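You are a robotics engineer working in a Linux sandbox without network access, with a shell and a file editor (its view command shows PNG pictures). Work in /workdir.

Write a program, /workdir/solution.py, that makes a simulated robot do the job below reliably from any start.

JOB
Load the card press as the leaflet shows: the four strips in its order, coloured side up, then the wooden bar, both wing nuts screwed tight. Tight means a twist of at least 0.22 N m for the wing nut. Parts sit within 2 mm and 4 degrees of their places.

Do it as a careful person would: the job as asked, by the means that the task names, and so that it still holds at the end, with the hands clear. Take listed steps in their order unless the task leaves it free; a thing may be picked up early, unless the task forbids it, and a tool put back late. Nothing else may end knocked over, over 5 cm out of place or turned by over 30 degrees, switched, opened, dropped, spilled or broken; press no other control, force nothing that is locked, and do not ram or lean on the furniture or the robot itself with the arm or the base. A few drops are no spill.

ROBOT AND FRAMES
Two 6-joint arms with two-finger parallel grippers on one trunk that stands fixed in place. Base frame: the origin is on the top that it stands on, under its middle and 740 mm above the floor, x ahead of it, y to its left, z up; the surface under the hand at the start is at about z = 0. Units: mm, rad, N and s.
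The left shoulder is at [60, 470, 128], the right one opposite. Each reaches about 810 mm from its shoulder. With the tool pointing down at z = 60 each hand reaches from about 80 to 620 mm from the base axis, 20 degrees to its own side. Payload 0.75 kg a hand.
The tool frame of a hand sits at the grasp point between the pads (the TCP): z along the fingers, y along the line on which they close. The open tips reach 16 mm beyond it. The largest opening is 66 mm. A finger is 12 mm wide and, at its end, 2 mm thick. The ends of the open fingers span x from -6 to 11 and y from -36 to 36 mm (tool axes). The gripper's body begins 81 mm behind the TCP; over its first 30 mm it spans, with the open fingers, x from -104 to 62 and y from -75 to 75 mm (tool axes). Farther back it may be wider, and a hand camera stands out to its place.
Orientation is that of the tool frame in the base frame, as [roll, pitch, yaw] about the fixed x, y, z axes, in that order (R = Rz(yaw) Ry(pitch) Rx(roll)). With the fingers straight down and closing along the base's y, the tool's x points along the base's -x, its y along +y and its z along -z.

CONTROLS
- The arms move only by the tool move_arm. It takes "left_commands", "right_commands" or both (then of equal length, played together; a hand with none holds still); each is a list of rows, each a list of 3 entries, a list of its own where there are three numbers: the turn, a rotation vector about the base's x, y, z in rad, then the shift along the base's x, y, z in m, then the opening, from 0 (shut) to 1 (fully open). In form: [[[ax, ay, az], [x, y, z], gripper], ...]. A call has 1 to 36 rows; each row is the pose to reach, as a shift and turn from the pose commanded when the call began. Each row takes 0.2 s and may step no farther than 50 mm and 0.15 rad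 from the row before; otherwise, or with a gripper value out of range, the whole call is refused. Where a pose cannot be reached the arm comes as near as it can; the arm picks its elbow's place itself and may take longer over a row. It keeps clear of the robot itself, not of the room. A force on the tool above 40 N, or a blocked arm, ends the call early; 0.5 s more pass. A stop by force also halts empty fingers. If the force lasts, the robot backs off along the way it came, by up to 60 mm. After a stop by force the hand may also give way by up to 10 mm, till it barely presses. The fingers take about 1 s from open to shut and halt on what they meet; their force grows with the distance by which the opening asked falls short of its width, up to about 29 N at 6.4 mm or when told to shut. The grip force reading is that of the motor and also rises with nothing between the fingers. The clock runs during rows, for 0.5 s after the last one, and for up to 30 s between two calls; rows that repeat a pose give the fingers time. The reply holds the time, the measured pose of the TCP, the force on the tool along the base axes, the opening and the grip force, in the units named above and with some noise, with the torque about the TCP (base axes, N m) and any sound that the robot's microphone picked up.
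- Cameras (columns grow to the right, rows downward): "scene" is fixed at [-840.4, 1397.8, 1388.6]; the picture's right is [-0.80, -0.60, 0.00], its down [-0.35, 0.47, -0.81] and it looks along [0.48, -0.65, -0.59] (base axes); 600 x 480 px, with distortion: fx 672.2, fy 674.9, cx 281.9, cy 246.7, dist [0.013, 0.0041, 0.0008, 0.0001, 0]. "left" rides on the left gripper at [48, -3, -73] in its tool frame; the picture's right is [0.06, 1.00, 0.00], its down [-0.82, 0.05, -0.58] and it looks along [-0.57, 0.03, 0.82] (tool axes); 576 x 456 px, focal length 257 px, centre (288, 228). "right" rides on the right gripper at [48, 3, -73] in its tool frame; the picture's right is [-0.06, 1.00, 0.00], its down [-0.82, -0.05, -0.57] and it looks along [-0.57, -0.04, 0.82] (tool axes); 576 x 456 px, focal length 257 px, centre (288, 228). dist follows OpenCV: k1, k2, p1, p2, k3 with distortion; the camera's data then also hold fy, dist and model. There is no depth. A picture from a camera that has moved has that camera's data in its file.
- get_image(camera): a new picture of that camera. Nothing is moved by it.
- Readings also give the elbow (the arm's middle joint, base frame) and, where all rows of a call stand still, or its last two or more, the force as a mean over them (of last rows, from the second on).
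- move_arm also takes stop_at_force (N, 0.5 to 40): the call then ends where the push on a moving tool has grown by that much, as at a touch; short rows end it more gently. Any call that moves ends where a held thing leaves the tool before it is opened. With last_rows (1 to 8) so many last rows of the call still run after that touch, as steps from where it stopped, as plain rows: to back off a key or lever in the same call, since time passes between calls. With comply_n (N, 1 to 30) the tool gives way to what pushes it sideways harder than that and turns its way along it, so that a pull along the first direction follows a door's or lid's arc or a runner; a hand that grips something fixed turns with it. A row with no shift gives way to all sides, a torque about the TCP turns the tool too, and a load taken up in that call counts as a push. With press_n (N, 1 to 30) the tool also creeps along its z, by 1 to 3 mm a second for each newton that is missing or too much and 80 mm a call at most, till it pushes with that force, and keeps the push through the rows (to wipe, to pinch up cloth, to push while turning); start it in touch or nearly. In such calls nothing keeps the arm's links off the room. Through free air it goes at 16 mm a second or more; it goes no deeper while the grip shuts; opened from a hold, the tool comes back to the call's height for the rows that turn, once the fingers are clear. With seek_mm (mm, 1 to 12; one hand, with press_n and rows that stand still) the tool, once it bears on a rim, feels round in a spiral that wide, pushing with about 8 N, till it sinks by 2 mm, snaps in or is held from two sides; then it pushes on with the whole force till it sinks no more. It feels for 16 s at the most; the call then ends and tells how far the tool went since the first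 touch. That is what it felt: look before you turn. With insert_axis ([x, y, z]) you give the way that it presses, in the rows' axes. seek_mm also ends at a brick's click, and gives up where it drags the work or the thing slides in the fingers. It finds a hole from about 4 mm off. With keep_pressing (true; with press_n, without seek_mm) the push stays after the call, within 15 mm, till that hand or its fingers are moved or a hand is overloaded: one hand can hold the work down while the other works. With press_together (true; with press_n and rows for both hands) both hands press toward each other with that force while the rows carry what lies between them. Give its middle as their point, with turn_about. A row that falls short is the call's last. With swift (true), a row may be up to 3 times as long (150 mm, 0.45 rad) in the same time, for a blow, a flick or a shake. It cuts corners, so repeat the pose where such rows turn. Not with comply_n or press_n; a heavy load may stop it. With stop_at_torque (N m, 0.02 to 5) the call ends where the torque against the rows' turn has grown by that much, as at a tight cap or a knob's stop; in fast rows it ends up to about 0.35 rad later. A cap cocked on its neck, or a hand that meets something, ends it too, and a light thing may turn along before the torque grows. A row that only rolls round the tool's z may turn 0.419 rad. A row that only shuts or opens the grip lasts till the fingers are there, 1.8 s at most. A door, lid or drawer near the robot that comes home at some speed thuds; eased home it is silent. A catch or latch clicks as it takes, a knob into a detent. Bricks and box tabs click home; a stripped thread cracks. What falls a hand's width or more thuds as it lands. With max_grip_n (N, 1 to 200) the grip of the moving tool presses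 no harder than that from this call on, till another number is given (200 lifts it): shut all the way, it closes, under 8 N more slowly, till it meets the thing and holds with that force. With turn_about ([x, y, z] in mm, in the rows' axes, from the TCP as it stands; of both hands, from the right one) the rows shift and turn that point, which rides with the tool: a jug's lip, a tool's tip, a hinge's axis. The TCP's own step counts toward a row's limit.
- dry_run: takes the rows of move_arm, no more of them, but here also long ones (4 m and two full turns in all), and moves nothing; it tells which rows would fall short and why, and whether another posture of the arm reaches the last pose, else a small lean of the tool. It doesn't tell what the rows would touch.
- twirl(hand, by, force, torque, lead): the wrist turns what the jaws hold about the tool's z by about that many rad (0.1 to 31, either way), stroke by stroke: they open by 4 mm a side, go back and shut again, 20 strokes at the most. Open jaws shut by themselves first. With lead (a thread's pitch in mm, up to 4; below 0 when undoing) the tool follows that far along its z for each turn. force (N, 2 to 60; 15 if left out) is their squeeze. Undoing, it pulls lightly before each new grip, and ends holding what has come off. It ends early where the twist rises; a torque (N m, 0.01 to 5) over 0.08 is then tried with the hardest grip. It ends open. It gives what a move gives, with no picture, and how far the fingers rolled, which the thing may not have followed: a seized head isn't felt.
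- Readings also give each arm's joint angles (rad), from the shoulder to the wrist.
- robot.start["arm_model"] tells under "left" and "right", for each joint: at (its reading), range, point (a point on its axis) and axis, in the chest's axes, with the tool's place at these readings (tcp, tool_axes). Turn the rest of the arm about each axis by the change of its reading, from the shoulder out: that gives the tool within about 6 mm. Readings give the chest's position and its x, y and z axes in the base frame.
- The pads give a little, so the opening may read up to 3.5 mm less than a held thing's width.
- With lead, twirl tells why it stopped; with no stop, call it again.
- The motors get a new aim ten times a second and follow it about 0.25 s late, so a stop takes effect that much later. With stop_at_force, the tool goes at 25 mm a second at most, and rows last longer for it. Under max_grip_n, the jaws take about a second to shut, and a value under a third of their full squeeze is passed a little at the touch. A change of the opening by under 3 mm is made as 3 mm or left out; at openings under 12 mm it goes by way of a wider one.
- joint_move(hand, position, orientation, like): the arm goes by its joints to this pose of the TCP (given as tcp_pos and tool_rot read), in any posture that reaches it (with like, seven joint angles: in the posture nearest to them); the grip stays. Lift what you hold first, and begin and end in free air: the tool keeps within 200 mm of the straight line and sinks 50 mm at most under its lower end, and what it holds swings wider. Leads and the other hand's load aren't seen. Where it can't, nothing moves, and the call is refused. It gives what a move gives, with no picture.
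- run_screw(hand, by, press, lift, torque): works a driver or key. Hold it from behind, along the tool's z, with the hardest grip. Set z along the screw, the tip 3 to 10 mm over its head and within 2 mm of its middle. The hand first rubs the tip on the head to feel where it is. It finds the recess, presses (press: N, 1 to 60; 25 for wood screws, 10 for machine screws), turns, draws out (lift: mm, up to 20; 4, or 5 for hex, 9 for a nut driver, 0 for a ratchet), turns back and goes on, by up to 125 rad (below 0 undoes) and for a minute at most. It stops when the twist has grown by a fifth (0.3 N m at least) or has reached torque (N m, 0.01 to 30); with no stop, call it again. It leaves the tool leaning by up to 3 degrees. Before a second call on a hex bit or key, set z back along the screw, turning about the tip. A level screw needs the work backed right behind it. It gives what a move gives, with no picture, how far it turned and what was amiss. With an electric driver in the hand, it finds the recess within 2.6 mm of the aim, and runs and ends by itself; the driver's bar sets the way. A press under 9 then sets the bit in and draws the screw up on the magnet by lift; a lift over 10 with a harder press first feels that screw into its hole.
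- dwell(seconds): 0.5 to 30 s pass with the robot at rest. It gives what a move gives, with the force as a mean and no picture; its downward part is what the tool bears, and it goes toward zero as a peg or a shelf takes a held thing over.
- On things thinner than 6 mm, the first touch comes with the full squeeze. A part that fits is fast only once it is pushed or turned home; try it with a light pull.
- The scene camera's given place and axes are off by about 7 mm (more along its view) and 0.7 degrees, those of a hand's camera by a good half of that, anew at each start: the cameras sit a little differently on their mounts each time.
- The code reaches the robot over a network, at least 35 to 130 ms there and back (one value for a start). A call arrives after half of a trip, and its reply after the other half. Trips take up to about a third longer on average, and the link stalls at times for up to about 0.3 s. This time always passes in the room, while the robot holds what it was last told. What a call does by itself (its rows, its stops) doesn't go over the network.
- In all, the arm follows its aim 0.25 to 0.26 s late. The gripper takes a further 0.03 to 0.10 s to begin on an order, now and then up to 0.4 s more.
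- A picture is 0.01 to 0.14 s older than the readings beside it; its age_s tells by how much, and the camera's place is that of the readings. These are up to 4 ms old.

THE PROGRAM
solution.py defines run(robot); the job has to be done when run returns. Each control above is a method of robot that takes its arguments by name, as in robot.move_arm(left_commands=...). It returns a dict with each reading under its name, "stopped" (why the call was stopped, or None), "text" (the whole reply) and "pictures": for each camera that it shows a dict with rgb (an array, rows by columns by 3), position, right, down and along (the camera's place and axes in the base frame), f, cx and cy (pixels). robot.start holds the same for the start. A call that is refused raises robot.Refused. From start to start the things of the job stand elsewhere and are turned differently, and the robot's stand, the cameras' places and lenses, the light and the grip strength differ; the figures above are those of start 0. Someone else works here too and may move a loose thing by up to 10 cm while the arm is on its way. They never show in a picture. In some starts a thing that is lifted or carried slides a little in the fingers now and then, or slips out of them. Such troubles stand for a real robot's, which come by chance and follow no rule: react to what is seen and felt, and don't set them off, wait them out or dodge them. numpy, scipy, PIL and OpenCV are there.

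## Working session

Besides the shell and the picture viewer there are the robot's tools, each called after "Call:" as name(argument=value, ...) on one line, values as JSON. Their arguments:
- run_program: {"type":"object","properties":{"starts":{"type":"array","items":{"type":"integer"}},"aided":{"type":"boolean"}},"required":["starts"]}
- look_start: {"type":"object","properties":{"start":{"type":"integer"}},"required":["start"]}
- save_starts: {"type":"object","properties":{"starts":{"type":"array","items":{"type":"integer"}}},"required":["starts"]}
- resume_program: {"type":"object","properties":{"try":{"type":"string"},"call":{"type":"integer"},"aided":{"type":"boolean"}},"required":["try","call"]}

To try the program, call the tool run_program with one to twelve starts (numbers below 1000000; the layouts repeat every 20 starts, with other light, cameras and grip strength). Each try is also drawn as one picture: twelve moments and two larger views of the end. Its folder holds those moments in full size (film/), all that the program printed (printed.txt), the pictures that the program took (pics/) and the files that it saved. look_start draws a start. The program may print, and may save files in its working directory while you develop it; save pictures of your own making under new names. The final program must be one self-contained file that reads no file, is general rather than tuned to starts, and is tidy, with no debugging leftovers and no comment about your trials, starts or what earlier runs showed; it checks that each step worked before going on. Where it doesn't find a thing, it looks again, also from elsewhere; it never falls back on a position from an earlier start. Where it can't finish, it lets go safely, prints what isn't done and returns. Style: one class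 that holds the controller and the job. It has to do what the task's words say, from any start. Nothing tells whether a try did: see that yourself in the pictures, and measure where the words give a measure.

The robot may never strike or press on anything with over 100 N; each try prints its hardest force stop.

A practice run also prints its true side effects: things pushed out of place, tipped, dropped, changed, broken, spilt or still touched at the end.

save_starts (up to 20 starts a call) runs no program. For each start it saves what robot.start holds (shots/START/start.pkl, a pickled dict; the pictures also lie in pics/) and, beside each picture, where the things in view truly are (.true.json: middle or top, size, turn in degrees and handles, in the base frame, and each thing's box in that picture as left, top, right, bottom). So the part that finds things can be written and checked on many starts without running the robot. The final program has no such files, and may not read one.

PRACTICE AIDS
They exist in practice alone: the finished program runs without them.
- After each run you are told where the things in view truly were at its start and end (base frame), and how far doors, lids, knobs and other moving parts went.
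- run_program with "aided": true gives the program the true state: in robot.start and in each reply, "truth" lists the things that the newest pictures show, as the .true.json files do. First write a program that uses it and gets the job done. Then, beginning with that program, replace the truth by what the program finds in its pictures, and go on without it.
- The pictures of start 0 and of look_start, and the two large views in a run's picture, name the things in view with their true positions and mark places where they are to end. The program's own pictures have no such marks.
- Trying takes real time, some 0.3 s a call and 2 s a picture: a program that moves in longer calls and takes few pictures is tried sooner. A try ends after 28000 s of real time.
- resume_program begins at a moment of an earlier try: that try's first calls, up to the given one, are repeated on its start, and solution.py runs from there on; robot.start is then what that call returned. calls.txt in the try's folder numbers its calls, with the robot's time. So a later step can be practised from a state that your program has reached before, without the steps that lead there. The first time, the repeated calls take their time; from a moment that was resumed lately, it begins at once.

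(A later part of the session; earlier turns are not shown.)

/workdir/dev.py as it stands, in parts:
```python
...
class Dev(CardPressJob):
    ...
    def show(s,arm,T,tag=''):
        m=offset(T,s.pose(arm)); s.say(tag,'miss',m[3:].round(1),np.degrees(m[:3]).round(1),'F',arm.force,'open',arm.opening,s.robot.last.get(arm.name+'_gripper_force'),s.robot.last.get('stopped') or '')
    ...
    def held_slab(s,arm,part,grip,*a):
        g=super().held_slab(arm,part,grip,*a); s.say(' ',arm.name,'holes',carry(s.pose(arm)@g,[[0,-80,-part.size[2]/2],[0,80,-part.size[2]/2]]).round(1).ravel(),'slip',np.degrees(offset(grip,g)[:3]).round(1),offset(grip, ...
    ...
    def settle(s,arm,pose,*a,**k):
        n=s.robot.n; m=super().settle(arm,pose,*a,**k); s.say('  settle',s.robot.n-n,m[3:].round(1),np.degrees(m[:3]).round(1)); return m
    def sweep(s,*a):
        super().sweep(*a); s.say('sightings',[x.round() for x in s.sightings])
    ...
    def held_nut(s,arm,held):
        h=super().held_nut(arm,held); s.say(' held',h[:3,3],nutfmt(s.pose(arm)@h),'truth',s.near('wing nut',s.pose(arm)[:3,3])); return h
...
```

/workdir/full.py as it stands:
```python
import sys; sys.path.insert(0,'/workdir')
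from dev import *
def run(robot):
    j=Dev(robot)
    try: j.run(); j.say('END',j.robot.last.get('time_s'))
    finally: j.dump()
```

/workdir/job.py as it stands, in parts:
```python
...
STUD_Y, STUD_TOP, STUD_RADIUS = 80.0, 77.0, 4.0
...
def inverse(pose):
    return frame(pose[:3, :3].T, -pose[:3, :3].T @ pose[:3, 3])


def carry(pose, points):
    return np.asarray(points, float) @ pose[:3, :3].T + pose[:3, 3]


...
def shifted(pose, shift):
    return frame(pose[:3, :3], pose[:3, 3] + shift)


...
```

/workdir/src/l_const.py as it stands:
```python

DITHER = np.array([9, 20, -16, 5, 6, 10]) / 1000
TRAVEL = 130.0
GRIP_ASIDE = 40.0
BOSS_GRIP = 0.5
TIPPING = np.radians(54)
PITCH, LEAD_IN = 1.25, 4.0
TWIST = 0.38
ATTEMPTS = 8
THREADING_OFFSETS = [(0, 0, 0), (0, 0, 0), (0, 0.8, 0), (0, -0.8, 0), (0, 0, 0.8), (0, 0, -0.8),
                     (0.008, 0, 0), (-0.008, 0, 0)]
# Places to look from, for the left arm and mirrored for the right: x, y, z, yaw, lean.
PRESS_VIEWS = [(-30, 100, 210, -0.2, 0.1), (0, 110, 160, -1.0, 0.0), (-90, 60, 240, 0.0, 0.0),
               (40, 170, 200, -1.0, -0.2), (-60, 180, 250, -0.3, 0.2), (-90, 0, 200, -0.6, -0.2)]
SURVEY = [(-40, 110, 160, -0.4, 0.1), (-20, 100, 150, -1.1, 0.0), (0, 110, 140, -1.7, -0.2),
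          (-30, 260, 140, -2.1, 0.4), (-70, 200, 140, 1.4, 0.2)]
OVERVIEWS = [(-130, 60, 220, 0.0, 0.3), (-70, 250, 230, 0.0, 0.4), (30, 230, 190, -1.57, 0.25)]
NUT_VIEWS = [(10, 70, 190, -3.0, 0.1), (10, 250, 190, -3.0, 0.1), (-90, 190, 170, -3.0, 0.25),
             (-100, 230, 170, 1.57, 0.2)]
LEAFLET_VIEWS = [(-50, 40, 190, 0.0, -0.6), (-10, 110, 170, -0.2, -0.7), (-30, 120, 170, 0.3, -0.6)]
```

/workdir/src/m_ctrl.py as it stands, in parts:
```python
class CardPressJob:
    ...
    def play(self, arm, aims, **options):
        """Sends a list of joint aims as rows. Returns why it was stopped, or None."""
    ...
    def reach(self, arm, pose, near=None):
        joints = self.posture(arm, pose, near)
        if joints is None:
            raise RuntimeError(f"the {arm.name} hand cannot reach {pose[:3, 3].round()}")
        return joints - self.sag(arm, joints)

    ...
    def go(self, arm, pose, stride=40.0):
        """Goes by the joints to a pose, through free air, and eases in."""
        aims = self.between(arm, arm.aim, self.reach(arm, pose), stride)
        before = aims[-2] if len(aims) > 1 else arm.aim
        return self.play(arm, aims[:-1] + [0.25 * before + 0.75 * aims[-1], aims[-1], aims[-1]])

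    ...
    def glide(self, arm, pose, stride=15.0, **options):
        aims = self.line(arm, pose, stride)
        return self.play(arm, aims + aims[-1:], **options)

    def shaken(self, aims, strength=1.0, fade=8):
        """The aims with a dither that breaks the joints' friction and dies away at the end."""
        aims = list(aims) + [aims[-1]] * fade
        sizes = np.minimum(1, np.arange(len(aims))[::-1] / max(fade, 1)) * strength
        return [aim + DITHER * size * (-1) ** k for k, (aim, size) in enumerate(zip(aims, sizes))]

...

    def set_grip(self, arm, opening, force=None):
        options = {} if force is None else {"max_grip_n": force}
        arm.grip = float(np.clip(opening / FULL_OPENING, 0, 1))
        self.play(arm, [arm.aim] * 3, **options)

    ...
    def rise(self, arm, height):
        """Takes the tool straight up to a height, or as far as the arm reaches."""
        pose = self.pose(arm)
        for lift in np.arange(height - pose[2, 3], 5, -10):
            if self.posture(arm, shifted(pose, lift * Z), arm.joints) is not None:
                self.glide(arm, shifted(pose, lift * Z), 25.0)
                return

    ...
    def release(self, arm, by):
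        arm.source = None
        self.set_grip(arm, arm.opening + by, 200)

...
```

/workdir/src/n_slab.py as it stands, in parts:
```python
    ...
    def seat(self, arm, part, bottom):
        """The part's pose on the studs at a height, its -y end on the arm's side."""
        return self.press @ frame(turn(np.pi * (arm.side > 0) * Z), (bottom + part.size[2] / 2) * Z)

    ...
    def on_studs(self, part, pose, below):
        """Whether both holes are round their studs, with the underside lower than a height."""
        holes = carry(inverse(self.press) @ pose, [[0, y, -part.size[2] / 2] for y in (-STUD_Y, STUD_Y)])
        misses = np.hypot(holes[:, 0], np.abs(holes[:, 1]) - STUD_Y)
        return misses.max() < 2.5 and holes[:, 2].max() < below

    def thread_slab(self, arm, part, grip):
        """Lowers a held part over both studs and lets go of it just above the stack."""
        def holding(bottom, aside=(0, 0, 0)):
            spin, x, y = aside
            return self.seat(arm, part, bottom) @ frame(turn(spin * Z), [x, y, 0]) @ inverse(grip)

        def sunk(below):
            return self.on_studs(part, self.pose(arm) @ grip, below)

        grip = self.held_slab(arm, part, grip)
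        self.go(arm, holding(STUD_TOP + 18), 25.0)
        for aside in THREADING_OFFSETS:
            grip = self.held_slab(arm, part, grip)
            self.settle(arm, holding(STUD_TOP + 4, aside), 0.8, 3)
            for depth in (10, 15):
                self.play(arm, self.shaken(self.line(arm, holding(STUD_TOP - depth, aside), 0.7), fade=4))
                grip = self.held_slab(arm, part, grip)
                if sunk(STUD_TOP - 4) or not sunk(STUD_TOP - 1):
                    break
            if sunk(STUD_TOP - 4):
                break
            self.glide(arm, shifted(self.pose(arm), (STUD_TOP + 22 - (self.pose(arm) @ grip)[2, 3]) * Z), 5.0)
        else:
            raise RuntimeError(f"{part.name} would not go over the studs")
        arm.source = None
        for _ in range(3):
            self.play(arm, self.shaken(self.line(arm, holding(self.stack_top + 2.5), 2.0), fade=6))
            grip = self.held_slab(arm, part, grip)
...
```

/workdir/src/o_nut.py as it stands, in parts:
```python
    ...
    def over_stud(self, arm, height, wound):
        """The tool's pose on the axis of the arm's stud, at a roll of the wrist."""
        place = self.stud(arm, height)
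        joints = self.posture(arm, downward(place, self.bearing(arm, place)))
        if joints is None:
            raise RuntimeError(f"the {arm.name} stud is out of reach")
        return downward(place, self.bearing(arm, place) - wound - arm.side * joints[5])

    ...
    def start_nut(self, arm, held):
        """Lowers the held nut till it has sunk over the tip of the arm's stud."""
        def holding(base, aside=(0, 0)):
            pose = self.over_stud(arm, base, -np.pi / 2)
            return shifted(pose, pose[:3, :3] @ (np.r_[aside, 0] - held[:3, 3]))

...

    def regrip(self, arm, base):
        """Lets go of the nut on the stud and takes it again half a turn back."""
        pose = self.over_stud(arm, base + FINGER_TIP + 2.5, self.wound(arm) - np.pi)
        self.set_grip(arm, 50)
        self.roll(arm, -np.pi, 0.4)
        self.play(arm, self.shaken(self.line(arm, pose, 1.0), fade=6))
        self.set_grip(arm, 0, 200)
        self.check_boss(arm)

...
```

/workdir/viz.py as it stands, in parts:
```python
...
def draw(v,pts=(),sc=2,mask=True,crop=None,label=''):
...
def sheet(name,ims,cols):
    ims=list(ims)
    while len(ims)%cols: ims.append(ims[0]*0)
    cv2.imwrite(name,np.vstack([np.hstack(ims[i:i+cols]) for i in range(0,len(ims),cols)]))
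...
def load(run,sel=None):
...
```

```bash
cd /workdir; cat > ed.py <<'E'
def sub(f,a,b,n=1):
    s=open('/workdir/src/'+f).read(); assert a in s,(f,a); open('/workdir/src/'+f,'w').write(s.replace(a,b) if n==0 else s.replace(a,b,n))
def cut(f,a,b,new):
    s=open('/workdir/src/'+f).read(); i=s.index(a); k=len(s) if b is None else s.index(b,i); open('/workdir/src/'+f,'w').write(s[:i]+new+s[k:])
E
python3 - <<'E'
from ed import *
cut('l_const.py','THREADING_OFFSETS','# Places','SEARCH_RADII = (1.4, 1.8, 2.5, 1.8, 3.0)\n')
sub('m_ctrl.py','''    def set_grip(''','''    def feel_down(self, arm, touching, radius, depth):
        """Lowers the tool past the pose at which what it holds touches the studs' tips, circling
        with a light push so that the holes find them."""
        self.settle(arm, shifted(touching, 4 * Z), 0.9, 3)
        rows = np.arange(32)
        heights = np.interp(rows, [0, 6, 26, 31], [3, -2, -5, -depth])
        asides = np.interp(rows, [6, 10, 26, 30], [0, radius, radius, 0]) * np.exp(0.65j * rows)
        self.play(arm, self.shaken([self.reach(arm, shifted(touching, [aside.real, aside.imag, height]), arm.aim)
                                    for aside, height in zip(asides, heights)], 1.2, 4))

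    def set_grip(''')
cut('n_slab.py','    def thread_slab','        arm.source = None\n        for _','''    def thread_slab(self, arm, part, grip):
        """Lowers a held part over both studs and lets go of it just above the stack."""
        def holding(bottom):
            return self.seat(arm, part, bottom) @ inverse(grip)

        def sunk(below):
            return self.on_studs(part, self.pose(arm) @ grip, below)

        grip = self.held_slab(arm, part, grip)
        self.go(arm, holding(STUD_TOP + 18), 25.0)
        for radius in SEARCH_RADII:
            grip = self.held_slab(arm, part, grip)
            self.feel_down(arm, holding(STUD_TOP), radius, 10)
            grip = self.held_slab(arm, part, grip)
            if sunk(STUD_TOP - 3):
                break
            self.glide(arm, shifted(self.pose(arm), (STUD_TOP + 22 - (self.pose(arm) @ grip)[2, 3]) * Z), 5.0)
        else:
            raise RuntimeError(f"{part.name} would not go over the studs")
''')
cut('o_nut.py','        def holding(base, aside','    def regrip','''        def holding(base):
            pose = self.over_stud(arm, base, -np.pi / 2)
            return shifted(pose, -pose[:3, :3] @ held[:3, 3])

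        held = self.held_nut(arm, held)
        self.rise(arm, TRAVEL)
        self.go(arm, holding(STUD_TOP + 25))
        for radius in SEARCH_RADII:
            self.glide(arm, holding(STUD_TOP + 12), 5.0)
            held = self.held_nut(arm, held)
            self.feel_down(arm, holding(STUD_TOP), radius, LEAD_IN + 3)
            if carry(self.pose(arm), held[:3, 3])[2] < STUD_TOP - 0.6 * LEAD_IN:
                arm.source = None
                return
        raise RuntimeError("the wing nut would not go onto its stud")

''')
s=open('dev.py').read()
s=s.replace("    def sweep(","    def feel_down(s,arm,pose,r,d):\n        super().feel_down(arm,pose,r,d); s.show(arm,pose,' feel %.1f'%r)\n    def sweep(")
open('dev.py','w').write(s)
E
./build.sh; cp full.py solution.py
```

```text
(no output)
```

Call:
run_program(starts=[17,10,11], aided=true)

```text
start 17: the program ran to its end; ended at 1978 s after 949 calls; force stops 12, the hardest at 60 N; side effects: none; picture: runs/025_start17/film.png
truly, at the start (base frame, mm): card strip middle [324.0, -145.0, 20.0], turned -90.0 degrees; card strip middle [414.0, 335.0, 20.0], turned -90.0 degrees; card strip middle [324.0, 335.0, 20.0], turned -90.0 degrees; card strip middle [414.0, -145.0, 20.0], turned -90.0 degrees; press bar middle [140.0, 250.0, 15.0], turned 180.0 degrees; wing nut middle [199.0, -163.0, 16.0], turned -84.0 degrees; wing nut middle [249.0, -250.0, 16.0], turned 45.0 degrees; card press middle [339.0, 95.0, 43.0], turned -90.0 degrees; press board middle [319.0, 95.0, 9.0], turned -90.0 degrees; leaflet middle [595.0, 96.0, 133.0], turned -91.0 degrees
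truly, at the end (base frame, mm): card strip middle [338.0, 96.0, 37.0], turned -90.0 degrees; card strip middle [338.0, 97.0, 40.0], turned -90.0 degrees; card strip middle [338.0, 96.0, 43.0], turned -90.0 degrees; card strip middle [338.0, 97.0, 46.0], turned -90.0 degrees; press bar middle [338.0, 97.0, 57.0], turned 90.0 degrees; wing nut middle [338.0, 16.0, 76.0], turned -32.0 degrees; wing nut middle [243.0, 14.0, 14.0], turned 61.0 degrees; card press middle [338.0, 96.0, 43.0], turned -90.0 degrees; press board middle [319.0, 96.0, 9.0], turned -90.0 degrees
Trying again: the bar is not where it was seen
Trying again: the wing nut is not in the fingers
Trying again: the wing nut is not where it was set down
Trying again: no loose wing nut was found
Trying again: no loose wing nut was found
Trying again: no loose wing nut was found
Trying again: no loose wing nut was found
Trying again: no loose wing nut was found
Gave up, as no loose wing nut was found. Not done: the right wing nut, the left wing nut.

start 10: the program ran to its end; ended at 1124 s after 535 calls; force stops 0; side effects: none; picture: runs/025_start10/film.png
truly, at the start (base frame, mm): card strip middle [224.0, -245.0, 20.0], turned -90.0 degrees; card strip middle [314.0, 235.0, 20.0], turned -90.0 degrees; card strip middle [224.0, 235.0, 20.0], turned -90.0 degrees; card strip middle [314.0, -245.0, 20.0], turned -90.0 degrees; press bar middle [119.0, 253.0, 17.0], turned -79.0 degrees; wing nut middle [81.0, 122.0, 16.0], turned -2.0 degrees; wing nut middle [156.0, -368.0, 8.0], turned -166.0 degrees; leaflet middle [491.0, -2.0, 133.0], turned -91.0 degrees; card press middle [239.0, -5.0, 43.0], turned -90.0 degrees; press board middle [219.0, -5.0, 9.0], turned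 -90.0 degrees
truly, at the end (base frame, mm): card strip middle [238.0, -4.0, 37.0], turned -90.0 degrees; card strip middle [238.0, -5.0, 40.0], turned -90.0 degrees; card strip middle [239.0, -4.0, 43.0], turned -90.0 degrees; card strip middle [239.0, -5.0, 46.0], turned -90.0 degrees; press bar middle [239.0, -5.0, 57.0], turned -90.0 degrees; wing nut middle [239.0, 75.0, 76.0], turned -174.0 degrees; wing nut middle [239.0, -85.0, 76.0], turned -45.0 degrees
Trying again: the wing nut is not where it was set down
Done: red, white, blue, black, the bar and both wing nuts.

start 11: the program ran to its end; ended at 978 s after 460 calls; force stops 0; side effects: none; picture: runs/025_start11/film.png
truly, at the start (base frame, mm): card strip middle [374.0, -195.0, 20.0], turned -90.0 degrees; card strip middle [464.0, 285.0, 20.0], turned -90.0 degrees; card strip middle [374.0, 285.0, 20.0], turned -90.0 degrees; card strip middle [464.0, -195.0, 20.0], turned -90.0 degrees; press bar middle [235.0, 309.0, 17.0], turned -74.0 degrees; wing nut middle [248.0, -189.0, 16.0], turned 144.0 degrees; wing nut middle [206.0, -327.0, 8.0], turned -170.0 degrees; card press middle [389.0, 45.0, 43.0], turned -90.0 degrees; press board middle [369.0, 45.0, 9.0], turned -90.0 degrees; leaflet middle [641.0, 55.0, 133.0], turned -88.0 degrees
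truly, at the end (base frame, mm): card strip middle [388.0, 46.0, 37.0], turned -90.0 degrees; card strip middle [388.0, 46.0, 43.0], turned -90.0 degrees; card strip middle [389.0, 46.0, 46.0], turned -90.0 degrees; press bar middle [388.0, 46.0, 57.0], turned -90.0 degrees; wing nut middle [389.0, -34.0, 76.0], turned -82.0 degrees; wing nut middle [389.0, 126.0, 76.0], turned -171.0 degrees
Done: red, white, blue, black, the bar and both wing nuts.
```

```bash
cd /workdir; grep -n "mark\|TROUBLE\|feel\|TEXT" runs/025_start17/dev.txt | cut -c1-190 | head -70
```

```text
1:[51] mark load_slab the red strip t= None
8:[68]  feel 1.4 miss [ 0.4 -0.9 -7.6] [ 0.2 -0.4 -0.2] F [ 0.3  0.4 -0.9] open 49.5 8.0 
12:[74] mark load_slab the white strip t= None
19:[92]  feel 1.4 miss [ 0.9  0.4 -6.7] [-0.4 -0.2  0.2] F [ 0.8 -0.4 -0.2] open 49.5 9.0 
23:[98] mark load_slab the blue strip t= None
30:[116]  feel 1.4 miss [ 2.6 -2.6 -0.5] [-1.1 -0.9  0.1] F [-0.1  0.6  5.2] open 49.5 9.0 
34:[123]  feel 1.8 miss [ 2.3 -2.  -0.6] [-1.  -0.8  0.3] F [-2.4  3.1  7. ] open 49.5 8.7 
38:[128]  feel 2.5 miss [ 0.3  0.1 -8.3] [-0.1 -0.2  0.1] F [-0.6  1.1 -0.1] open 49.5 9.2 
42:[134] mark load_slab the black strip t= None
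49:[155]  feel 1.4 miss [ 0.1  0.8 -4.9] [ 0.4 -0.2 -0.2] F [-1.  -1.6  0.2] open 49.5 7.7 
54:[163] mark load_slab the bar t= None
56:[169] TROUBLE the bar is not where it was seen
57:[170] mark load_slab the bar t= 387.9
64:[192]  feel 1.4 miss [ 0.9 -0.8 -0.1] [-1.2 -0.8 -0.1] F [-2.1  3.   5.2] open 41.5 22.2 
68:[197]  feel 1.8 miss [ 0.9  0.6 -6.9] [ 0.  -0.2  0.1] F [-1.2  1.8 -0.5] open 41.5 21.7 
72:[203] mark fasten right t= None
84:[274] mark start_nut t= 621.8
88:[283]  feel 1.4 miss [ 1.2 -0.2 -3.8] [ 0.3 -0.4 -0.1] F [1.6 1.8 0.5] open 14.8 32.6 
90:[283] mark screw t= 647.2
103:[343] TROUBLE the wing nut is not in the fingers
104:[345] mark fasten right t= 781.1
112:[384] TROUBLE the wing nut is not where it was set down
113:[386] mark fasten right t= 863.0
120:[462] TEXT ['stops so far: 1, the hardest at 43 N', 'stopped in row 4 (left hand): the force on the tool passed its limit at 43 N (the readings are from after the stop); the commanded po
121:[465] TEXT ['stops so far: 1, the hardest at 43 N']
124:[467] TEXT ['stops so far: 1, the hardest at 43 N']
125:[468] TEXT ['stops so far: 1, the hardest at 43 N']
127:[471] TEXT ['stops so far: 1, the hardest at 43 N']
128:[472] TEXT ['stops so far: 1, the hardest at 43 N']
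129:[473] TEXT ['stops so far: 1, the hardest at 43 N']
130:[476] TEXT ['stops so far: 1, the hardest at 43 N']
133:[478] TEXT ['stops so far: 1, the hardest at 43 N']
134:[479] TEXT ['stops so far: 1, the hardest at 43 N']
135:[481] TEXT ['stops so far: 1, the hardest at 43 N']
136:[482] TEXT ['stops so far: 1, the hardest at 43 N']
137:[483] TEXT ['stops so far: 2, the hardest at 45 N', 'stopped in row 4 (left hand): the force on the tool passed its limit at 45 N (the readings are from after the stop); the commanded po
138:[486] TEXT ['stops so far: 2, the hardest at 45 N']
141:[487] TROUBLE no loose wing nut was found
142:[488] TEXT ['stops so far: 2, the hardest at 45 N']
143:[489] TEXT ['stops so far: 2, the hardest at 45 N']
144:[489] mark fasten right t= 1058.4
145:[490] TEXT ['stops so far: 2, the hardest at 45 N']
146:[491] TEXT ['stops so far: 2, the hardest at 45 N']
147:[493] TEXT ['stops so far: 2, the hardest at 45 N']
148:[495] TEXT ['stops so far: 2, the hardest at 45 N']
149:[497] TEXT ['stops so far: 2, the hardest at 45 N']
150:[499] TEXT ['stops so far: 2, the hardest at 45 N']
151:[500] TEXT ['stops so far: 2, the hardest at 45 N']
152:[502] TEXT ['stops so far: 2, the hardest at 45 N']
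153:[504] TEXT ['stops so far: 2, the hardest at 45 N']
154:[506] TEXT ['stops so far: 2, the hardest at 45 N']
156:[508] TEXT ['stops so far: 2, the hardest at 45 N']
157:[510] TEXT ['stops so far: 2, the hardest at 45 N']
158:[511] TEXT ['stops so far: 2, the hardest at 45 N']
159:[512] TEXT ['stops so far: 2, the hardest at 45 N']
160:[515] TEXT ['stops so far: 2, the hardest at 45 N']
162:[517] TEXT ['stops so far: 2, the hardest at 45 N']
163:[518] TEXT ['stops so far: 2, the hardest at 45 N']
164:[520] TEXT ['stops so far: 2, the hardest at 45 N']
165:[522] TEXT ['stops so far: 2, the hardest at 45 N']
166:[524] TEXT ['stops so far: 2, the hardest at 45 N']
167:[526] TEXT ['stops so far: 2, the hardest at 45 N']
168:[528] TEXT ['stops so far: 2, the hardest at 45 N']
169:[530] TEXT ['stops so far: 2, the hardest at 45 N']
170:[532] TEXT ['stops so far: 2, the hardest at 45 N']
171:[534] TEXT ['stops so far: 2, the hardest at 45 N']
172:[535] TEXT ['stops so far: 2, the hardest at 45 N']
173:[537] TEXT ['stops so far: 2, the hardest at 45 N']
174:[539] TEXT ['stops so far: 2, the hardest at 45 N']
175:[541] TEXT ['stops so far: 2, the hardest at 45 N']
```

```bash
cd /workdir; awk '/mark fasten/{p=1} p' runs/025_start17/dev.txt | grep -v "  settle" | cut -c1-190 | head -70
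```

```text
[203] mark fasten right t= None
[223] sightings [array([-140., -256.,   16.]), array([ -88., -343.,   16.])]
[231]  fit_nut 0.82 [-139.7 -254.9   16. ] yaw -174 tilt 90 roll 19 span -84 truth [-140. -255.   16.] yaw -84 tilt 90 z [2.0, 29.0]
[232] plan [-140. -140.    8.] 120.0 0.8s
[244] pinch right miss [-0.9  0.9 -0.5] [ 0.1 -0.   0.3] F [-0.1  1.   0.4] open 8.5 22.4 
[261]  fit_nut 0.54 [-141.8 -141.7   18.3] yaw -160 tilt 1 roll -83 span -153 truth [-142. -142.   18.] yaw -153 tilt 0 z [8.0, 28.0]
[274] pinch right miss [0.4 0.4 1. ] [0.1 0.1 0.1] F [-0.9  0.1 -0.3] open 14.8 33.4 
[274] mark start_nut t= 621.8
[275]  held [ 0.57 -0.   18.53] [-141.7 -141.5   18.3] yaw -59 tilt 0 roll -4 span -153 truth [-142. -141.   18.] yaw -153 tilt 0 z [8.0, 28.0]
[279]  held [ 0.57 -0.   18.53] [  0.3 -79.1 103.7] yaw -120 tilt 1 roll -1 span -30 truth [  0. -79. 104.] yaw -30 tilt 1 z [94.0, 114.0]
[283]  feel 1.4 miss [ 1.2 -0.2 -3.8] [ 0.3 -0.4 -0.1] F [1.6 1.8 0.5] open 14.8 32.6 
[283] started [  0.97 -80.51  73.21] F [1.6 1.8 0.5]
[283] mark screw t= 647.2
[284]   roll 3.14 wound 1.55 T [-0.05  0.02  0.05] F [ 1.2 -0.5 -1.3] at [  0.2 -80.3  91.1] 14.8
[289]   roll 3.16 wound 1.56 T [ 0.16 -0.04  0.07] F [ 0.4 -0.7 -2.5] at [ -0.1 -80.5  86.4] 14.8
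[294]   roll 3.16 wound 1.56 T [0.13 0.   0.09] F [-0.9  0.8  0. ] at [ -0.5 -80.4  89.9] 14.8
[299]   roll 3.15 wound 1.56 T [ 0.09 -0.04  0.04] F [ 1.7  3.6 -0.8] at [ -0.3 -80.5  84.6] 14.8
[304]   roll 3.15 wound 1.55 T [ 0.23 -0.11  0.1 ] F [-1.2 -2.6 -3. ] at [  0.2 -80.7  85.5] 14.8
[309]   roll 3.16 wound 1.55 T [ 0.16 -0.05  0.07] F [-1.9 -1.9 -3.3] at [ -1.9 -79.5  83.4] 13.8
[314]   roll 3.15 wound 1.55 T [ 0.18 -0.06  0.11] F [ 0.1  0.5 -2.5] at [  1.  -81.4  82.6] 14.0
[319]   roll 3.16 wound 1.56 T [0.1  0.04 0.11] F [ 0.8  1.4 -0.5] at [ -2.3 -79.6  84.2] 13.8
[324]   roll 3.16 wound 1.55 T [ 0.16 -0.09  0.06] F [-1.2 -2.  -2.8] at [  0.2 -80.9  83. ] 13.8
[329]   roll 3.16 wound 1.55 T [0.04 0.05 0.09] F [0.2 0.  1.1] at [ -1.7 -79.9  85.5] 13.8
[334]   roll 3.16 wound 1.55 T [ 0.13 -0.03  0.08] F [-1.7 -2.6 -0.6] at [ -1.1 -80.2  84. ] 13.8
[339]   roll 3.16 wound 1.56 T [0.15 0.01 0.06] F [-1.5 -2.1 -0.2] at [ -1.8 -79.9  83.5] 13.8
[343] TROUBLE the wing nut is not in the fingers
[345] mark fasten right t= 781.1
[354]  fit_nut 0.77 [ -88.7 -342.    16.4] yaw -44 tilt 87 roll -19 span 45 truth [ -89. -342.   16.] yaw 45 tilt 90 z [2.0, 29.0]
[355] plan [-115.  -70.    8.] 345.0 0.8s
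[367] pinch right miss [-0.9  0.1 -0.2] [-0.3  0.3 -0.1] F [-2.  -0.2  0.2] open 8.8 12.7 
[384]  fit_nut 0.13 [-119.6  -67.9   19.5] yaw 29 tilt 109 roll -25 span 128 truth [-96. -81.  14.] yaw 61 tilt 120 z [2.0, 26.0]
[384] TROUBLE the wing nut is not where it was set down
[386] mark fasten right t= 863.0
[404] sightings [array([-96., -81.,  14.])]
[405] not allowed left hand would fall short: row 6, 7, 8, 9, 10, 11, 12 (row 6: joint 6 at its end (1 is at the shoulder); short by 32.0 mm and 2.705 rad; another posture of the arm reaches
[406] not allowed left hand would fall short: row 5, 6, 7, 8, 9, 10, 11, 12 (row 5: joint 6 at its end (1 is at the shoulder); short by 31.0 mm and 2.478 rad; another posture of the arm reac
[414]  fit_nut 0.38 [-95.9 -80.9  14.7] yaw -30 tilt 119 roll -2 span 61 truth [-96. -81.  14.] yaw 61 tilt 120 z [2.0, 26.0]
[448] sightings [array([-96., -81.,  14.]), array([204.,  67.,   6.]), array([ 222., -166.,    8.]), array([220.,  34.,  10.])]
[457]  fit_nut 0.45 [-96.  -80.7  14.5] yaw -29 tilt 119 roll -0 span 61 truth [-96. -81.  14.] yaw 61 tilt 120 z [2.0, 26.0]
[462] TEXT ['stops so far: 1, the hardest at 43 N', 'stopped in row 4 (left hand): the force on the tool passed its limit at 43 N (the readings are from after the stop); the commanded pose i
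[465] TEXT ['stops so far: 1, the hardest at 43 N']
[466] no fix
[466]  fit_nut 0.23 [197.   65.5  10.7] yaw 59 tilt 5 roll -63 span 86 truth [ -1. -79.  76.] yaw -32 tilt 0 z [66.0, 86.0]
[467] TEXT ['stops so far: 1, the hardest at 43 N']
[468] TEXT ['stops so far: 1, the hardest at 43 N']
[469] not allowed right hand would fall short: row 6, 7, 8, 9, 10, 11, 12 (row 6: the arm is stretched; short by 84.0 mm and 4.294 rad; another posture of the arm reaches the last pose)
[471] TEXT ['stops so far: 1, the hardest at 43 N']
[472] TEXT ['stops so far: 1, the hardest at 43 N']
[473] TEXT ['stops so far: 1, the hardest at 43 N']
[476] TEXT ['stops so far: 1, the hardest at 43 N']
[477] no fix
[477]  fit_nut 0.06 [ 216.  -162.1   11.6] yaw -154 tilt 108 roll -26 span -55 truth [ -1. -79.  76.] yaw -32 tilt 0 z [66.0, 86.0]
[478] TEXT ['stops so far: 1, the hardest at 43 N']
[479] TEXT ['stops so far: 1, the hardest at 43 N']
[481] TEXT ['stops so far: 1, the hardest at 43 N']
[482] TEXT ['stops so far: 1, the hardest at 43 N']
[483] TEXT ['stops so far: 2, the hardest at 45 N', 'stopped in row 4 (left hand): the force on the tool passed its limit at 45 N (the readings are from after the stop); the commanded pose i
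[486] TEXT ['stops so far: 2, the hardest at 45 N']
[487] no fix
[487]  fit_nut 0.27 [214.1  39.   11. ] yaw -42 tilt 9 roll -36 span -167 truth [ -1. -79.  76.] yaw -32 tilt 0 z [66.0, 86.0]
[487] TROUBLE no loose wing nut was found
[488] TEXT ['stops so far: 2, the hardest at 45 N']
[489] TEXT ['stops so far: 2, the hardest at 45 N']
[489] mark fasten right t= 1058.4
[490] TEXT ['stops so far: 2, the hardest at 45 N']
[491] TEXT ['stops so far: 2, the hardest at 45 N']
[493] TEXT ['stops so far: 2, the hardest at 45 N']
[495] TEXT ['stops so far: 2, the hardest at 45 N']
[497] TEXT ['stops so far: 2, the hardest at 45 N']
[499] TEXT ['stops so far: 2, the hardest at 45 N']
```

```bash
cd /workdir; python3 - <<'E'
import pickle
L=pickle.load(open('runs/025_start17/log.pkl','rb'))
for n,name,kw,r in L:
    if 337<=n<=345 or 365<=n<=376: print(n,name,[r.get('right_'+k) for k in ('tcp_pos','opening','gripper_force','wrist_force','ft_torque')],r.get('right_joint angles',[0])[-1])
E
grep -n "TROUBLE" -B12 runs/025_start10/dev.txt | cut -c1-180; grep "wound\|feel\|fit_nut\|pinch" runs/025_start1[01]/dev.txt | cut -c17-170 | awk '/roll 3/{n++; if(n%4)next} 1'
cat > k11.py <<'E'
from viz import *
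V=load('025_start17',lambda v:v.n in(169,) or 380<=v.n<=384 or 408<=v.n<=414 or 450<=v.n<=457 or 164<=v.n<=169)
sheet('v/l.png',[draw(v,[],0.8,False) for v in V],4)
E
python3 k11.py
```

```text
337 move_arm [[342.5, 12.6, 85.0], 50.0, 0.1, [-1.5, -3.3, -1.8], [0.01, -0.04, -0.02]] -1.588
338 move_arm [[341.0, 15.4, 85.8], 13.8, 33.1, [-0.8, -2.8, 0.3], [0.12, -0.07, -0.07]] -1.588
339 move_arm [[337.6, 17.1, 85.1], 13.8, 33.3, [-1.5, -2.1, -0.2], [0.15, 0.01, 0.06]] 1.555
340 move_arm [[337.5, 15.8, 85.7], 49.8, 0.1, [-1.5, -2.5, -1.3], [-0.01, 0.03, 0.04]] 1.559
341 move_arm [[349.5, 9.5, 81.8], 48.8, 0.4, [4.5, 2.9, -0.9], [-0.07, -0.06, -0.08]] -1.566
342 move_arm [[349.6, 10.5, 81.6], 49.0, 0.8, [2.9, 0.9, -2.0], [0.01, -0.09, -0.06]] -1.587
343 move_arm [[362.3, 1.1, 82.2], 0.0, 24.5, [5.8, -1.4, -1.7], [-0.02, -0.12, -0.02]] -1.587
344 move_arm [[357.6, 4.8, 82.9], 16.2, 1.0, [4.3, -2.7, -1.8], [0.01, -0.09, 0.02]] -1.587
345 move_arm [[353.6, 4.4, 137.3], 16.0, 0.0, [-1.7, -3.3, -0.7], [0.03, 0.0, -0.04]] -1.587
365 move_arm [[251.0, -238.5, 31.1], 24.2, 0.1, [-0.7, 0.3, -0.9], [0.05, -0.03, 0.01]] 0.103
366 move_arm [[250.7, -237.5, 30.9], 24.2, 0.1, [0.8, -0.9, -0.8], [-0.01, 0.02, 0.02]] 0.103
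367 move_arm [[250.6, -237.7, 31.2], 8.8, 12.7, [-2.0, -0.2, 0.2], [0.04, -0.01, -0.02]] 0.103
368 move_arm [[249.6, -241.1, 103.0], 8.8, 13.4, [-1.1, -0.6, -2.6], [0.02, -0.05, -0.03]] 0.099
369 move_arm [[211.9, 30.0, 83.7], 8.8, 13.4, [0.3, -4.8, 0.2], [-0.03, 0.05, 0.03]] 0.419
370 move_arm [[210.1, 34.6, 39.2], 8.8, 13.0, [0.2, 1.7, -0.7], [-0.04, 0.02, -0.01]] 0.49
371 move_arm [[213.0, 33.5, 38.9], 8.8, 13.3, [-0.5, 0.6, -0.9], [0.01, -0.01, -0.02]] 0.492
372 move_arm [[212.6, 34.7, 36.0], 8.8, 13.1, [0.2, -1.8, -0.8], [-0.03, 0.07, 0.0]] 0.504
373 move_arm [[212.8, 35.5, 35.5], 15.8, 0.1, [0.2, 1.0, 0.7], [-0.03, 0.0, 0.01]] 0.506
374 move_arm [[196.2, 38.2, 41.9], 15.8, 0.0, [0.1, -5.2, 0.7], [0.06, -0.02, 0.03]] 0.508
375 move_arm [[197.3, 35.2, 127.6], 15.8, 0.0, [0.3, -0.6, -2.1], [0.04, -0.01, 0.04]] 0.335
376 move_arm [[197.7, 35.3, 128.9], 66.0, 0.1, [0.4, -0.2, -1.5], [0.01, 0.04, 0.0]] 0.335
60-[207]  fit_nut 0.76 [-155.2  127.1   16. ] yaw -91 tilt 90 roll -17 span -2 truth [-155.  127.   16.] yaw -2 tilt 90 z [2.0, 29.0]
61-[208] plan [-115. -210.    8.] 315.0 1.9s
62-[214]   settle 2 [ 0.8 -0.1 -0.3] [-0.  -0.3  0. ]
63-[217]   settle 3 [ 0.3 -0.3 -0.2] [-0.3  0.1 -0.2]
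64-[218] pinch left miss [-1.1  0.5  0.5] [ 0.3  0.  -0.2] F [0.  1.4 3.1] open 8.7 18.3 
65-[220] TEXT ["left hand out of reach, approached as far as the arm can: row 12 (row 12: the arm would meet the robot's body; short by 19.0 mm and 0.087 rad)"]
66-[221] TEXT ["left hand out of reach, approached as far as the arm can: row 1 (row 1: the arm would meet the robot's body; short by 24.0 mm and 0.017 rad)"]
67-[222] TEXT ["left hand out of reach, approached as far as the arm can: row 1 (row 1: the arm would meet the robot's body; short by 24.0 mm and 0.017 rad)"]
68-[222]   settle 2 [-13.5 -25.  -43.7] [-7.7 -0.5  1.8]
69-[223] TEXT ["left hand out of reach, approached as far as the arm can: row 1 (row 1: the arm would meet the robot's body; short by 10.0 mm and 0.017 rad)"]
70-[225] TEXT ["left hand out of reach, approached as far as the arm can: row 2 (row 2: the arm would meet the robot's body; short by 4.0 mm and 0.0 rad)"]
71-[235]  fit_nut 0.10 [-112.2 -213.1   18.9] yaw 168 tilt 7 roll 11 span 90 truth [-119. -153.   14.] yaw 18 tilt 120 z [2.0, 26.0]
72:[235] TROUBLE the wing nut is not where it was set down
/dev.txt:[68]  feel 1.4 miss [ 0.4  0.4 -8.2] [ 0.3 -0.2  0. ] F [0.3 0.  0.3] open 49.4 9.1 
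/dev.txt:[94]  feel 1.4 miss [ 0.8 -0.4 -8.1] [-0.5 -0.2  0.1] F [ 0.4 -0.4 -0.1] open 49.4 8.9 
/dev.txt:[118]  feel 1.4 miss [ 0.8  0.2 -7.9] [-0.4 -0.1  0.1] F [-0.3 -0.3  0.1] open 49.4 7.9 
/dev.txt:[146]  feel 1.4 miss [-0.1 -1.  -7.9] [0.1 0.  0. ] F [-0.1 -1.7  0.7] open 49.4 9.1 
/dev.txt:[172]  feel 1.4 miss [  0.9   0.9 -10.1] [-0.   0.  -0.1] F [ 1.1 -1.  -2. ] open 41.4 22.4 
/dev.txt:[207]  fit_nut 0.76 [-155.2  127.1   16. ] yaw -91 tilt 90 roll -17 span -2 truth [-155.  127.   16.] yaw -2 tilt 90 z [2.0, 29.0]
/dev.txt:[218] pinch left miss [-1.1  0.5  0.5] [ 0.3  0.  -0.2] F [0.  1.4 3.1] open 8.7 18.3 
/dev.txt:[235]  fit_nut 0.10 [-112.2 -213.1   18.9] yaw 168 tilt 7 roll 11 span 90 truth [-119. -153.   14.] yaw 18 tilt 120 z [2.0, 26.0]
/dev.txt:[266]  fit_nut 0.76 [ -83.3 -362.5    8.5] yaw 105 tilt 87 roll -18 span -166 truth [ -83. -363.    8.] yaw -166 tilt 90 z [-6.0, 21.0]
/dev.txt:[276] pinch right miss [ 0.3  0.6 -0.3] [ 0.1 -0.1  0.2] F [1.5 1.9 2.4] open 8.6 22.0 
/dev.txt:[292]  fit_nut 0.76 [-120.  -277.3   16.5] yaw 165 tilt 87 roll -18 span -106 truth [-120. -277.   16.] yaw -106 tilt 90 z [2.0, 29.0]
/dev.txt:[303] pinch right miss [0.  0.6 0.5] [ 0.2  0.2 -0.2] F [-0.1 -0.4  0. ] open 8.7 18.0 
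/dev.txt:[320]  fit_nut 0.57 [-140.4 -246.8   18.9] yaw -47 tilt 8 roll -10 span -147 truth [-141. -246.   18.] yaw -153 tilt 0 z [8.0, 28.0]
/dev.txt:[329] pinch right miss [ 0.1 -0.1 -0. ] [-0.1  0.2  0.1] F [-0.5 -0.5 -0.3] open 14.6 32.9 
/dev.txt:[338]  feel 1.4 miss [ 0.4 -0.7 -3. ] [ 0.3 -0.3 -0. ] F [-0.6 -1.2  3.5] open 14.6 32.9 
/dev.txt:[354]   roll 3.15 wound 1.57 T [-0.02  0.12  0.05] F [0.5 1.  0.7] at [ -1.  -80.2  89.5] 14.6
/dev.txt:[374]   roll 3.15 wound 1.57 T [-0.02  0.13  0.04] F [-1.2 -0.2  0.3] at [ -1.5 -80.   86.7] 13.9
/dev.txt:[394]   roll 3.15 wound 1.53 T [ 0.03 -0.05 -0.02] F [-0.6 -1.4 -0.1] at [ -1.2 -80.1  85.2] 13.9
/dev.txt:[395]   roll 0.05 wound 1.56 T [0.02 0.   0.27] F [0.1 0.3 0.2] at [ -1.4 -80.   85.3] 14.1
/dev.txt:[396]   roll 0.05 wound 1.61 T [-0.07  0.02  0.26] F [ 0.5  1.5 -1.1] at [ -1.7 -79.8  85.2] 14.1
/dev.txt:[397]   roll 0.05 wound 1.66 T [-0.02  0.03  0.27] F [0.  2.1 0.1] at [ -1.9 -79.8  85.2] 14.2
/dev.txt:[398]   roll 0.05 wound 1.72 T [-0.01  0.03  0.24] F [-0.9  1.1  0.1] at [ -2.2 -79.5  85.2] 14.4
/dev.txt:[399]   roll 0.05 wound 1.77 T [-0.05  0.01  0.22] F [ 0.5  1.3 -0.3] at [ -2.4 -79.   85.1] 14.4
/dev.txt:[400]   roll 0.05 wound 1.82 T [-0.05  0.05  0.1 ] F [-0.1  2.1 -0.2] at [ -2.7 -78.7  85.1] 14.4
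/dev.txt:[401]   roll 0.05 wound 1.86 T [0.03 0.02 0.23] F [-1.3  2.8 -1.3] at [ -7.3 -75.2  85.5] 9.7
/dev.txt:[402]   roll 0.05 wound 1.91 T [ 0.13 -0.06  0.21] F [-2.2  3.9  0.2] at [ -8.1 -74.2  86. ] 2.3
/dev.txt:[403]   roll 0.05 wound 1.96 T [ 0.06 -0.01  0.42] F [-1.2  5.7 -0.4] at [ -8. -74.  86.] 2.3
/dev.txt:[404]   roll 0.05 wound 2.01 T [ 0.17 -0.01  0.42] F [-0.9  5.3 -0.5] at [ -7.8 -73.8  86. ] 2.5
/dev.txt:[405]   roll 0.05 wound 2.06 T [ 0.19 -0.09  0.44] F [-0.2  6.1 -0.1] at [ -7.8 -73.8  86. ] 2.9
/dev.txt:[406]   roll 0.05 wound 2.10 T [ 0.11 -0.11  0.52] F [ 0.3  4.6 -0.3] at [ -7.8 -73.7  86. ] 3.2
/dev.txt:[418]  fit_nut 0.66 [-118.9 -152.5   14.5] yaw 108 tilt 118 roll -1 span -162 truth [-119. -153.   14.] yaw 18 tilt 120 z [2.0, 26.0]
/dev.txt:[427] pinch right miss [ 0.9 -0.2  0.5] [ 0.1 -0.1  0.2] F [1.1 1.4 2.6] open 8.6 22.5 
/dev.txt:[444]  fit_nut 0.66 [-117.1  -70.1   18.1] yaw -119 tilt 1 roll 46 span -163 truth [-117.  -70.   18.] yaw 17 tilt 0 z [8.0, 28.0]
/dev.txt:[457] pinch left miss [ 0.5  1.9 -0.7] [0.5 0.1 0.2] F [ 0.   2.5 -0.3] open 14.8 32.7 
/dev.txt:[466]  feel 1.4 miss [ 1.  -0.7 -3.8] [-0.4 -0.2  0. ] F [-0.3  1.   1. ] open 14.8 33.4 
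/dev.txt:[482]   roll 3.17 wound 1.56 T [0.03 0.06 0.06] F [ 0.4 -0.2  0.5] at [ 0.9 79.9 90.1] 14.8
/dev.txt:[502]   roll 3.17 wound 1.55 T [-0.08  0.05  0.07] F [ 0.1 -0.3 -0.6] at [ 0.9 80.  88.2] 14.8
/dev.txt:[522]   roll 3.17 wound 1.55 T [0.04 0.05 0.21] F [ 0.6 -0.5 -0.3] at [ 0.8 79.9 84.9] 14.6
/dev.txt:[528]   roll 0.05 wound -0.87 T [-0.05  0.01  0.22] F [-0.3 -0.4  0.4] at [-0.2 79.7 85.7] 13.9
/dev.txt:[529]   roll 0.05 wound -0.82 T [-0.1  -0.02  0.35] F [ 0.5 -0.8  0.2] at [-0.3 79.8 85.7] 13.9
/dev.txt:[530]   roll 0.05 wound -0.77 T [-0.07 -0.04  0.39] F [-0.6  0.5 -0.8] at [-0.3 79.7 85.7] 14.1
/dev.txt:[531]   roll 0.05 wound -0.72 T [0.08 0.06 0.48] F [-1.4  0.2  0.6] at [-0.3 79.7 85.7] 14.1
/dev.txt:[68]  feel 1.4 miss [-1.  -0.8 -8.3] [ 0.1 -0.   0. ] F [-0.8 -1.5 -0.6] open 49.7 7.4 
/dev.txt:[75]  feel 1.8 miss [-0.9 -1.2 -7.2] [0.2 0.1 0.1] F [-2.1 -3.1 -1.3] open 49.7 7.0 
/dev.txt:[101]  feel 1.4 miss [ 0.3 -0.3 -4.6] [-0.4 -0.4 -0. ] F [0.3 0.5 1. ] open 49.7 7.4 
/dev.txt:[129]  feel 1.4 miss [ 0.6  1.2 -8.4] [-0.2 -0.4  0.1] F [1.2 0.  0.1] open 49.7 7.5 
/dev.txt:[156]  feel 1.4 miss [-0.5 -0.1 -8.3] [ 0.5 -0.  -0.1] F [ 0.2  0.9 -0.8] open 49.7 7.4 
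/dev.txt:[183]  feel 1.4 miss [ 1.   0.3 -9.2] [-0.  -0.3 -0.2] F [ 0.5  0.2 -0.6] open 41.4 25.4 
/dev.txt:[217]  fit_nut 0.71 [-139.3 -234.7   16.6] yaw 53 tilt 87 roll 18 span 144 truth [-139. -235.   16.] yaw 144 tilt 90 z [2.0, 29.0]
/dev.txt:[228] pinch right miss [-0.6  0.5  0.5] [-0.1  0.1  0.1] F [-0.5  0.5  0.3] open 8.6 18.7 
/dev.txt:[245]  fit_nut 0.51 [-116.5 -106.2   18.8] yaw -100 tilt 6 roll 12 span -178 truth [-116. -106.   18.] yaw 177 tilt 0 z [8.0, 28.0]
/dev.txt:[258] pinch right miss [ 0.1 -1.   0.1] [-0.2  0.  -0. ] F [-1.1 -2.3 -0.4] open 14.8 25.4 
/dev.txt:[267]  feel 1.4 miss [-0.2  0.1 -3.4] [ 0.4 -0.1  0.1] F [1.6 2.3 4.8] open 14.0 26.0 
/dev.txt:[278]   roll 3.15 wound 1.56 T [0.07 0.06 0.05] F [1.8 1.  0.5] at [ -0.6 -80.4  83.7] 14.0
/dev.txt:[298]   roll 3.16 wound 1.56 T [ 0.11 -0.06  0.07] F [-0.6 -0.1  0.7] at [ -0.1 -80.7  82.8] 14.0
/dev.txt:[318]   roll 3.15 wound 1.55 T [ 0.   -0.07  0.06] F [-0.5 -1.9 -0.3] at [ -1.2 -80.1  83.2] 14.0
/dev.txt:[329]   roll 0.05 wound -0.60 T [0.02 0.06 0.28] F [-0.7 -1.9  3.7] at [ -0.  -87.5  83.4] 11.2
/dev.txt:[330]   roll 0.05 wound -0.55 T [0.01 0.03 0.5 ] F [ 1.  -1.   5.5] at [ -0.3 -87.8  83.5] 10.8
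/dev.txt:[341]  fit_nut 0.75 [-183.4 -372.1    8.3] yaw 100 tilt 88 roll -0 span -170 truth [-183. -372.    8.] yaw -170 tilt 90 z [0.0, 16.0]
/dev.txt:[351] pinch right miss [-0.4 -0.6  0.4] [-0.2 -0.1 -0.1] F [-0.9 -0.5  1.1] open 8.6 17.2 
/dev.txt:[371]  fit_nut 0.58 [-117.   -71.8   18.5] yaw 176 tilt 3 roll 86 span 172 truth [-117.  -72.   18.] yaw 172 tilt 0 z [8.0, 28.0]
/dev.txt:[381] pinch left miss [ 0.1 -0.6 -0.2] [ 0.2 -0.1  0.2] F [-1.9  3.6 -0.2] open 14.8 26.7 
/dev.txt:[390]  feel 1.4 miss [ 1.  -0.4 -3.1] [-0.2 -0.4  0.4] F [-1.3  0.5  1.9] open 14.8 26.2 
/dev.txt:[396]   roll 3.15 wound 1.56 T [ 0.   -0.03  0.11] F [ 2.  -1.9 -2.5] at [ 2.  81.5 89.8] 14.0
/dev.txt:[416]   roll 3.15 wound 1.56 T [-0.04 -0.01  0.05] F [-0.6 -0.4  0.7] at [ 0.3 80.5 88.4] 14.0
/dev.txt:[436]   roll 3.16 wound 1.55 T [-0.07  0.    0.1 ] F [ 1.2 -1.2  0.1] at [ 0.6 80.6 86.4] 14.0
/dev.txt:[452]   roll 0.05 wound -0.62 T [0.05 0.   0.1 ] F [-1.5  0.6  1.6] at [-0.6 80.5 86.5] 14.0
/dev.txt:[453]   roll 0.05 wound -0.57 T [-0.04 -0.07  0.15] F [-0.6  1.1 -1.2] at [-0.5 80.5 86.6] 14.0
/dev.txt:[454]   roll 0.05 wound -0.52 T [ 0.   -0.01  0.22] F [-1.6  1.2  0.6] at [-0.6 80.5 86.6] 14.0
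/dev.txt:[455]   roll 0.05 wound -0.48 T [-0.03 -0.06  0.34] F [-2.5  2.   0.2] at [-0.5 80.5 86.6] 14.0
/dev.txt:[456]   roll 0.05 wound -0.44 T [ 0.2  -0.03  0.52] F [-1.5 -0.9 -0.2] at [-0.4 80.4 86.5] 14.4
```

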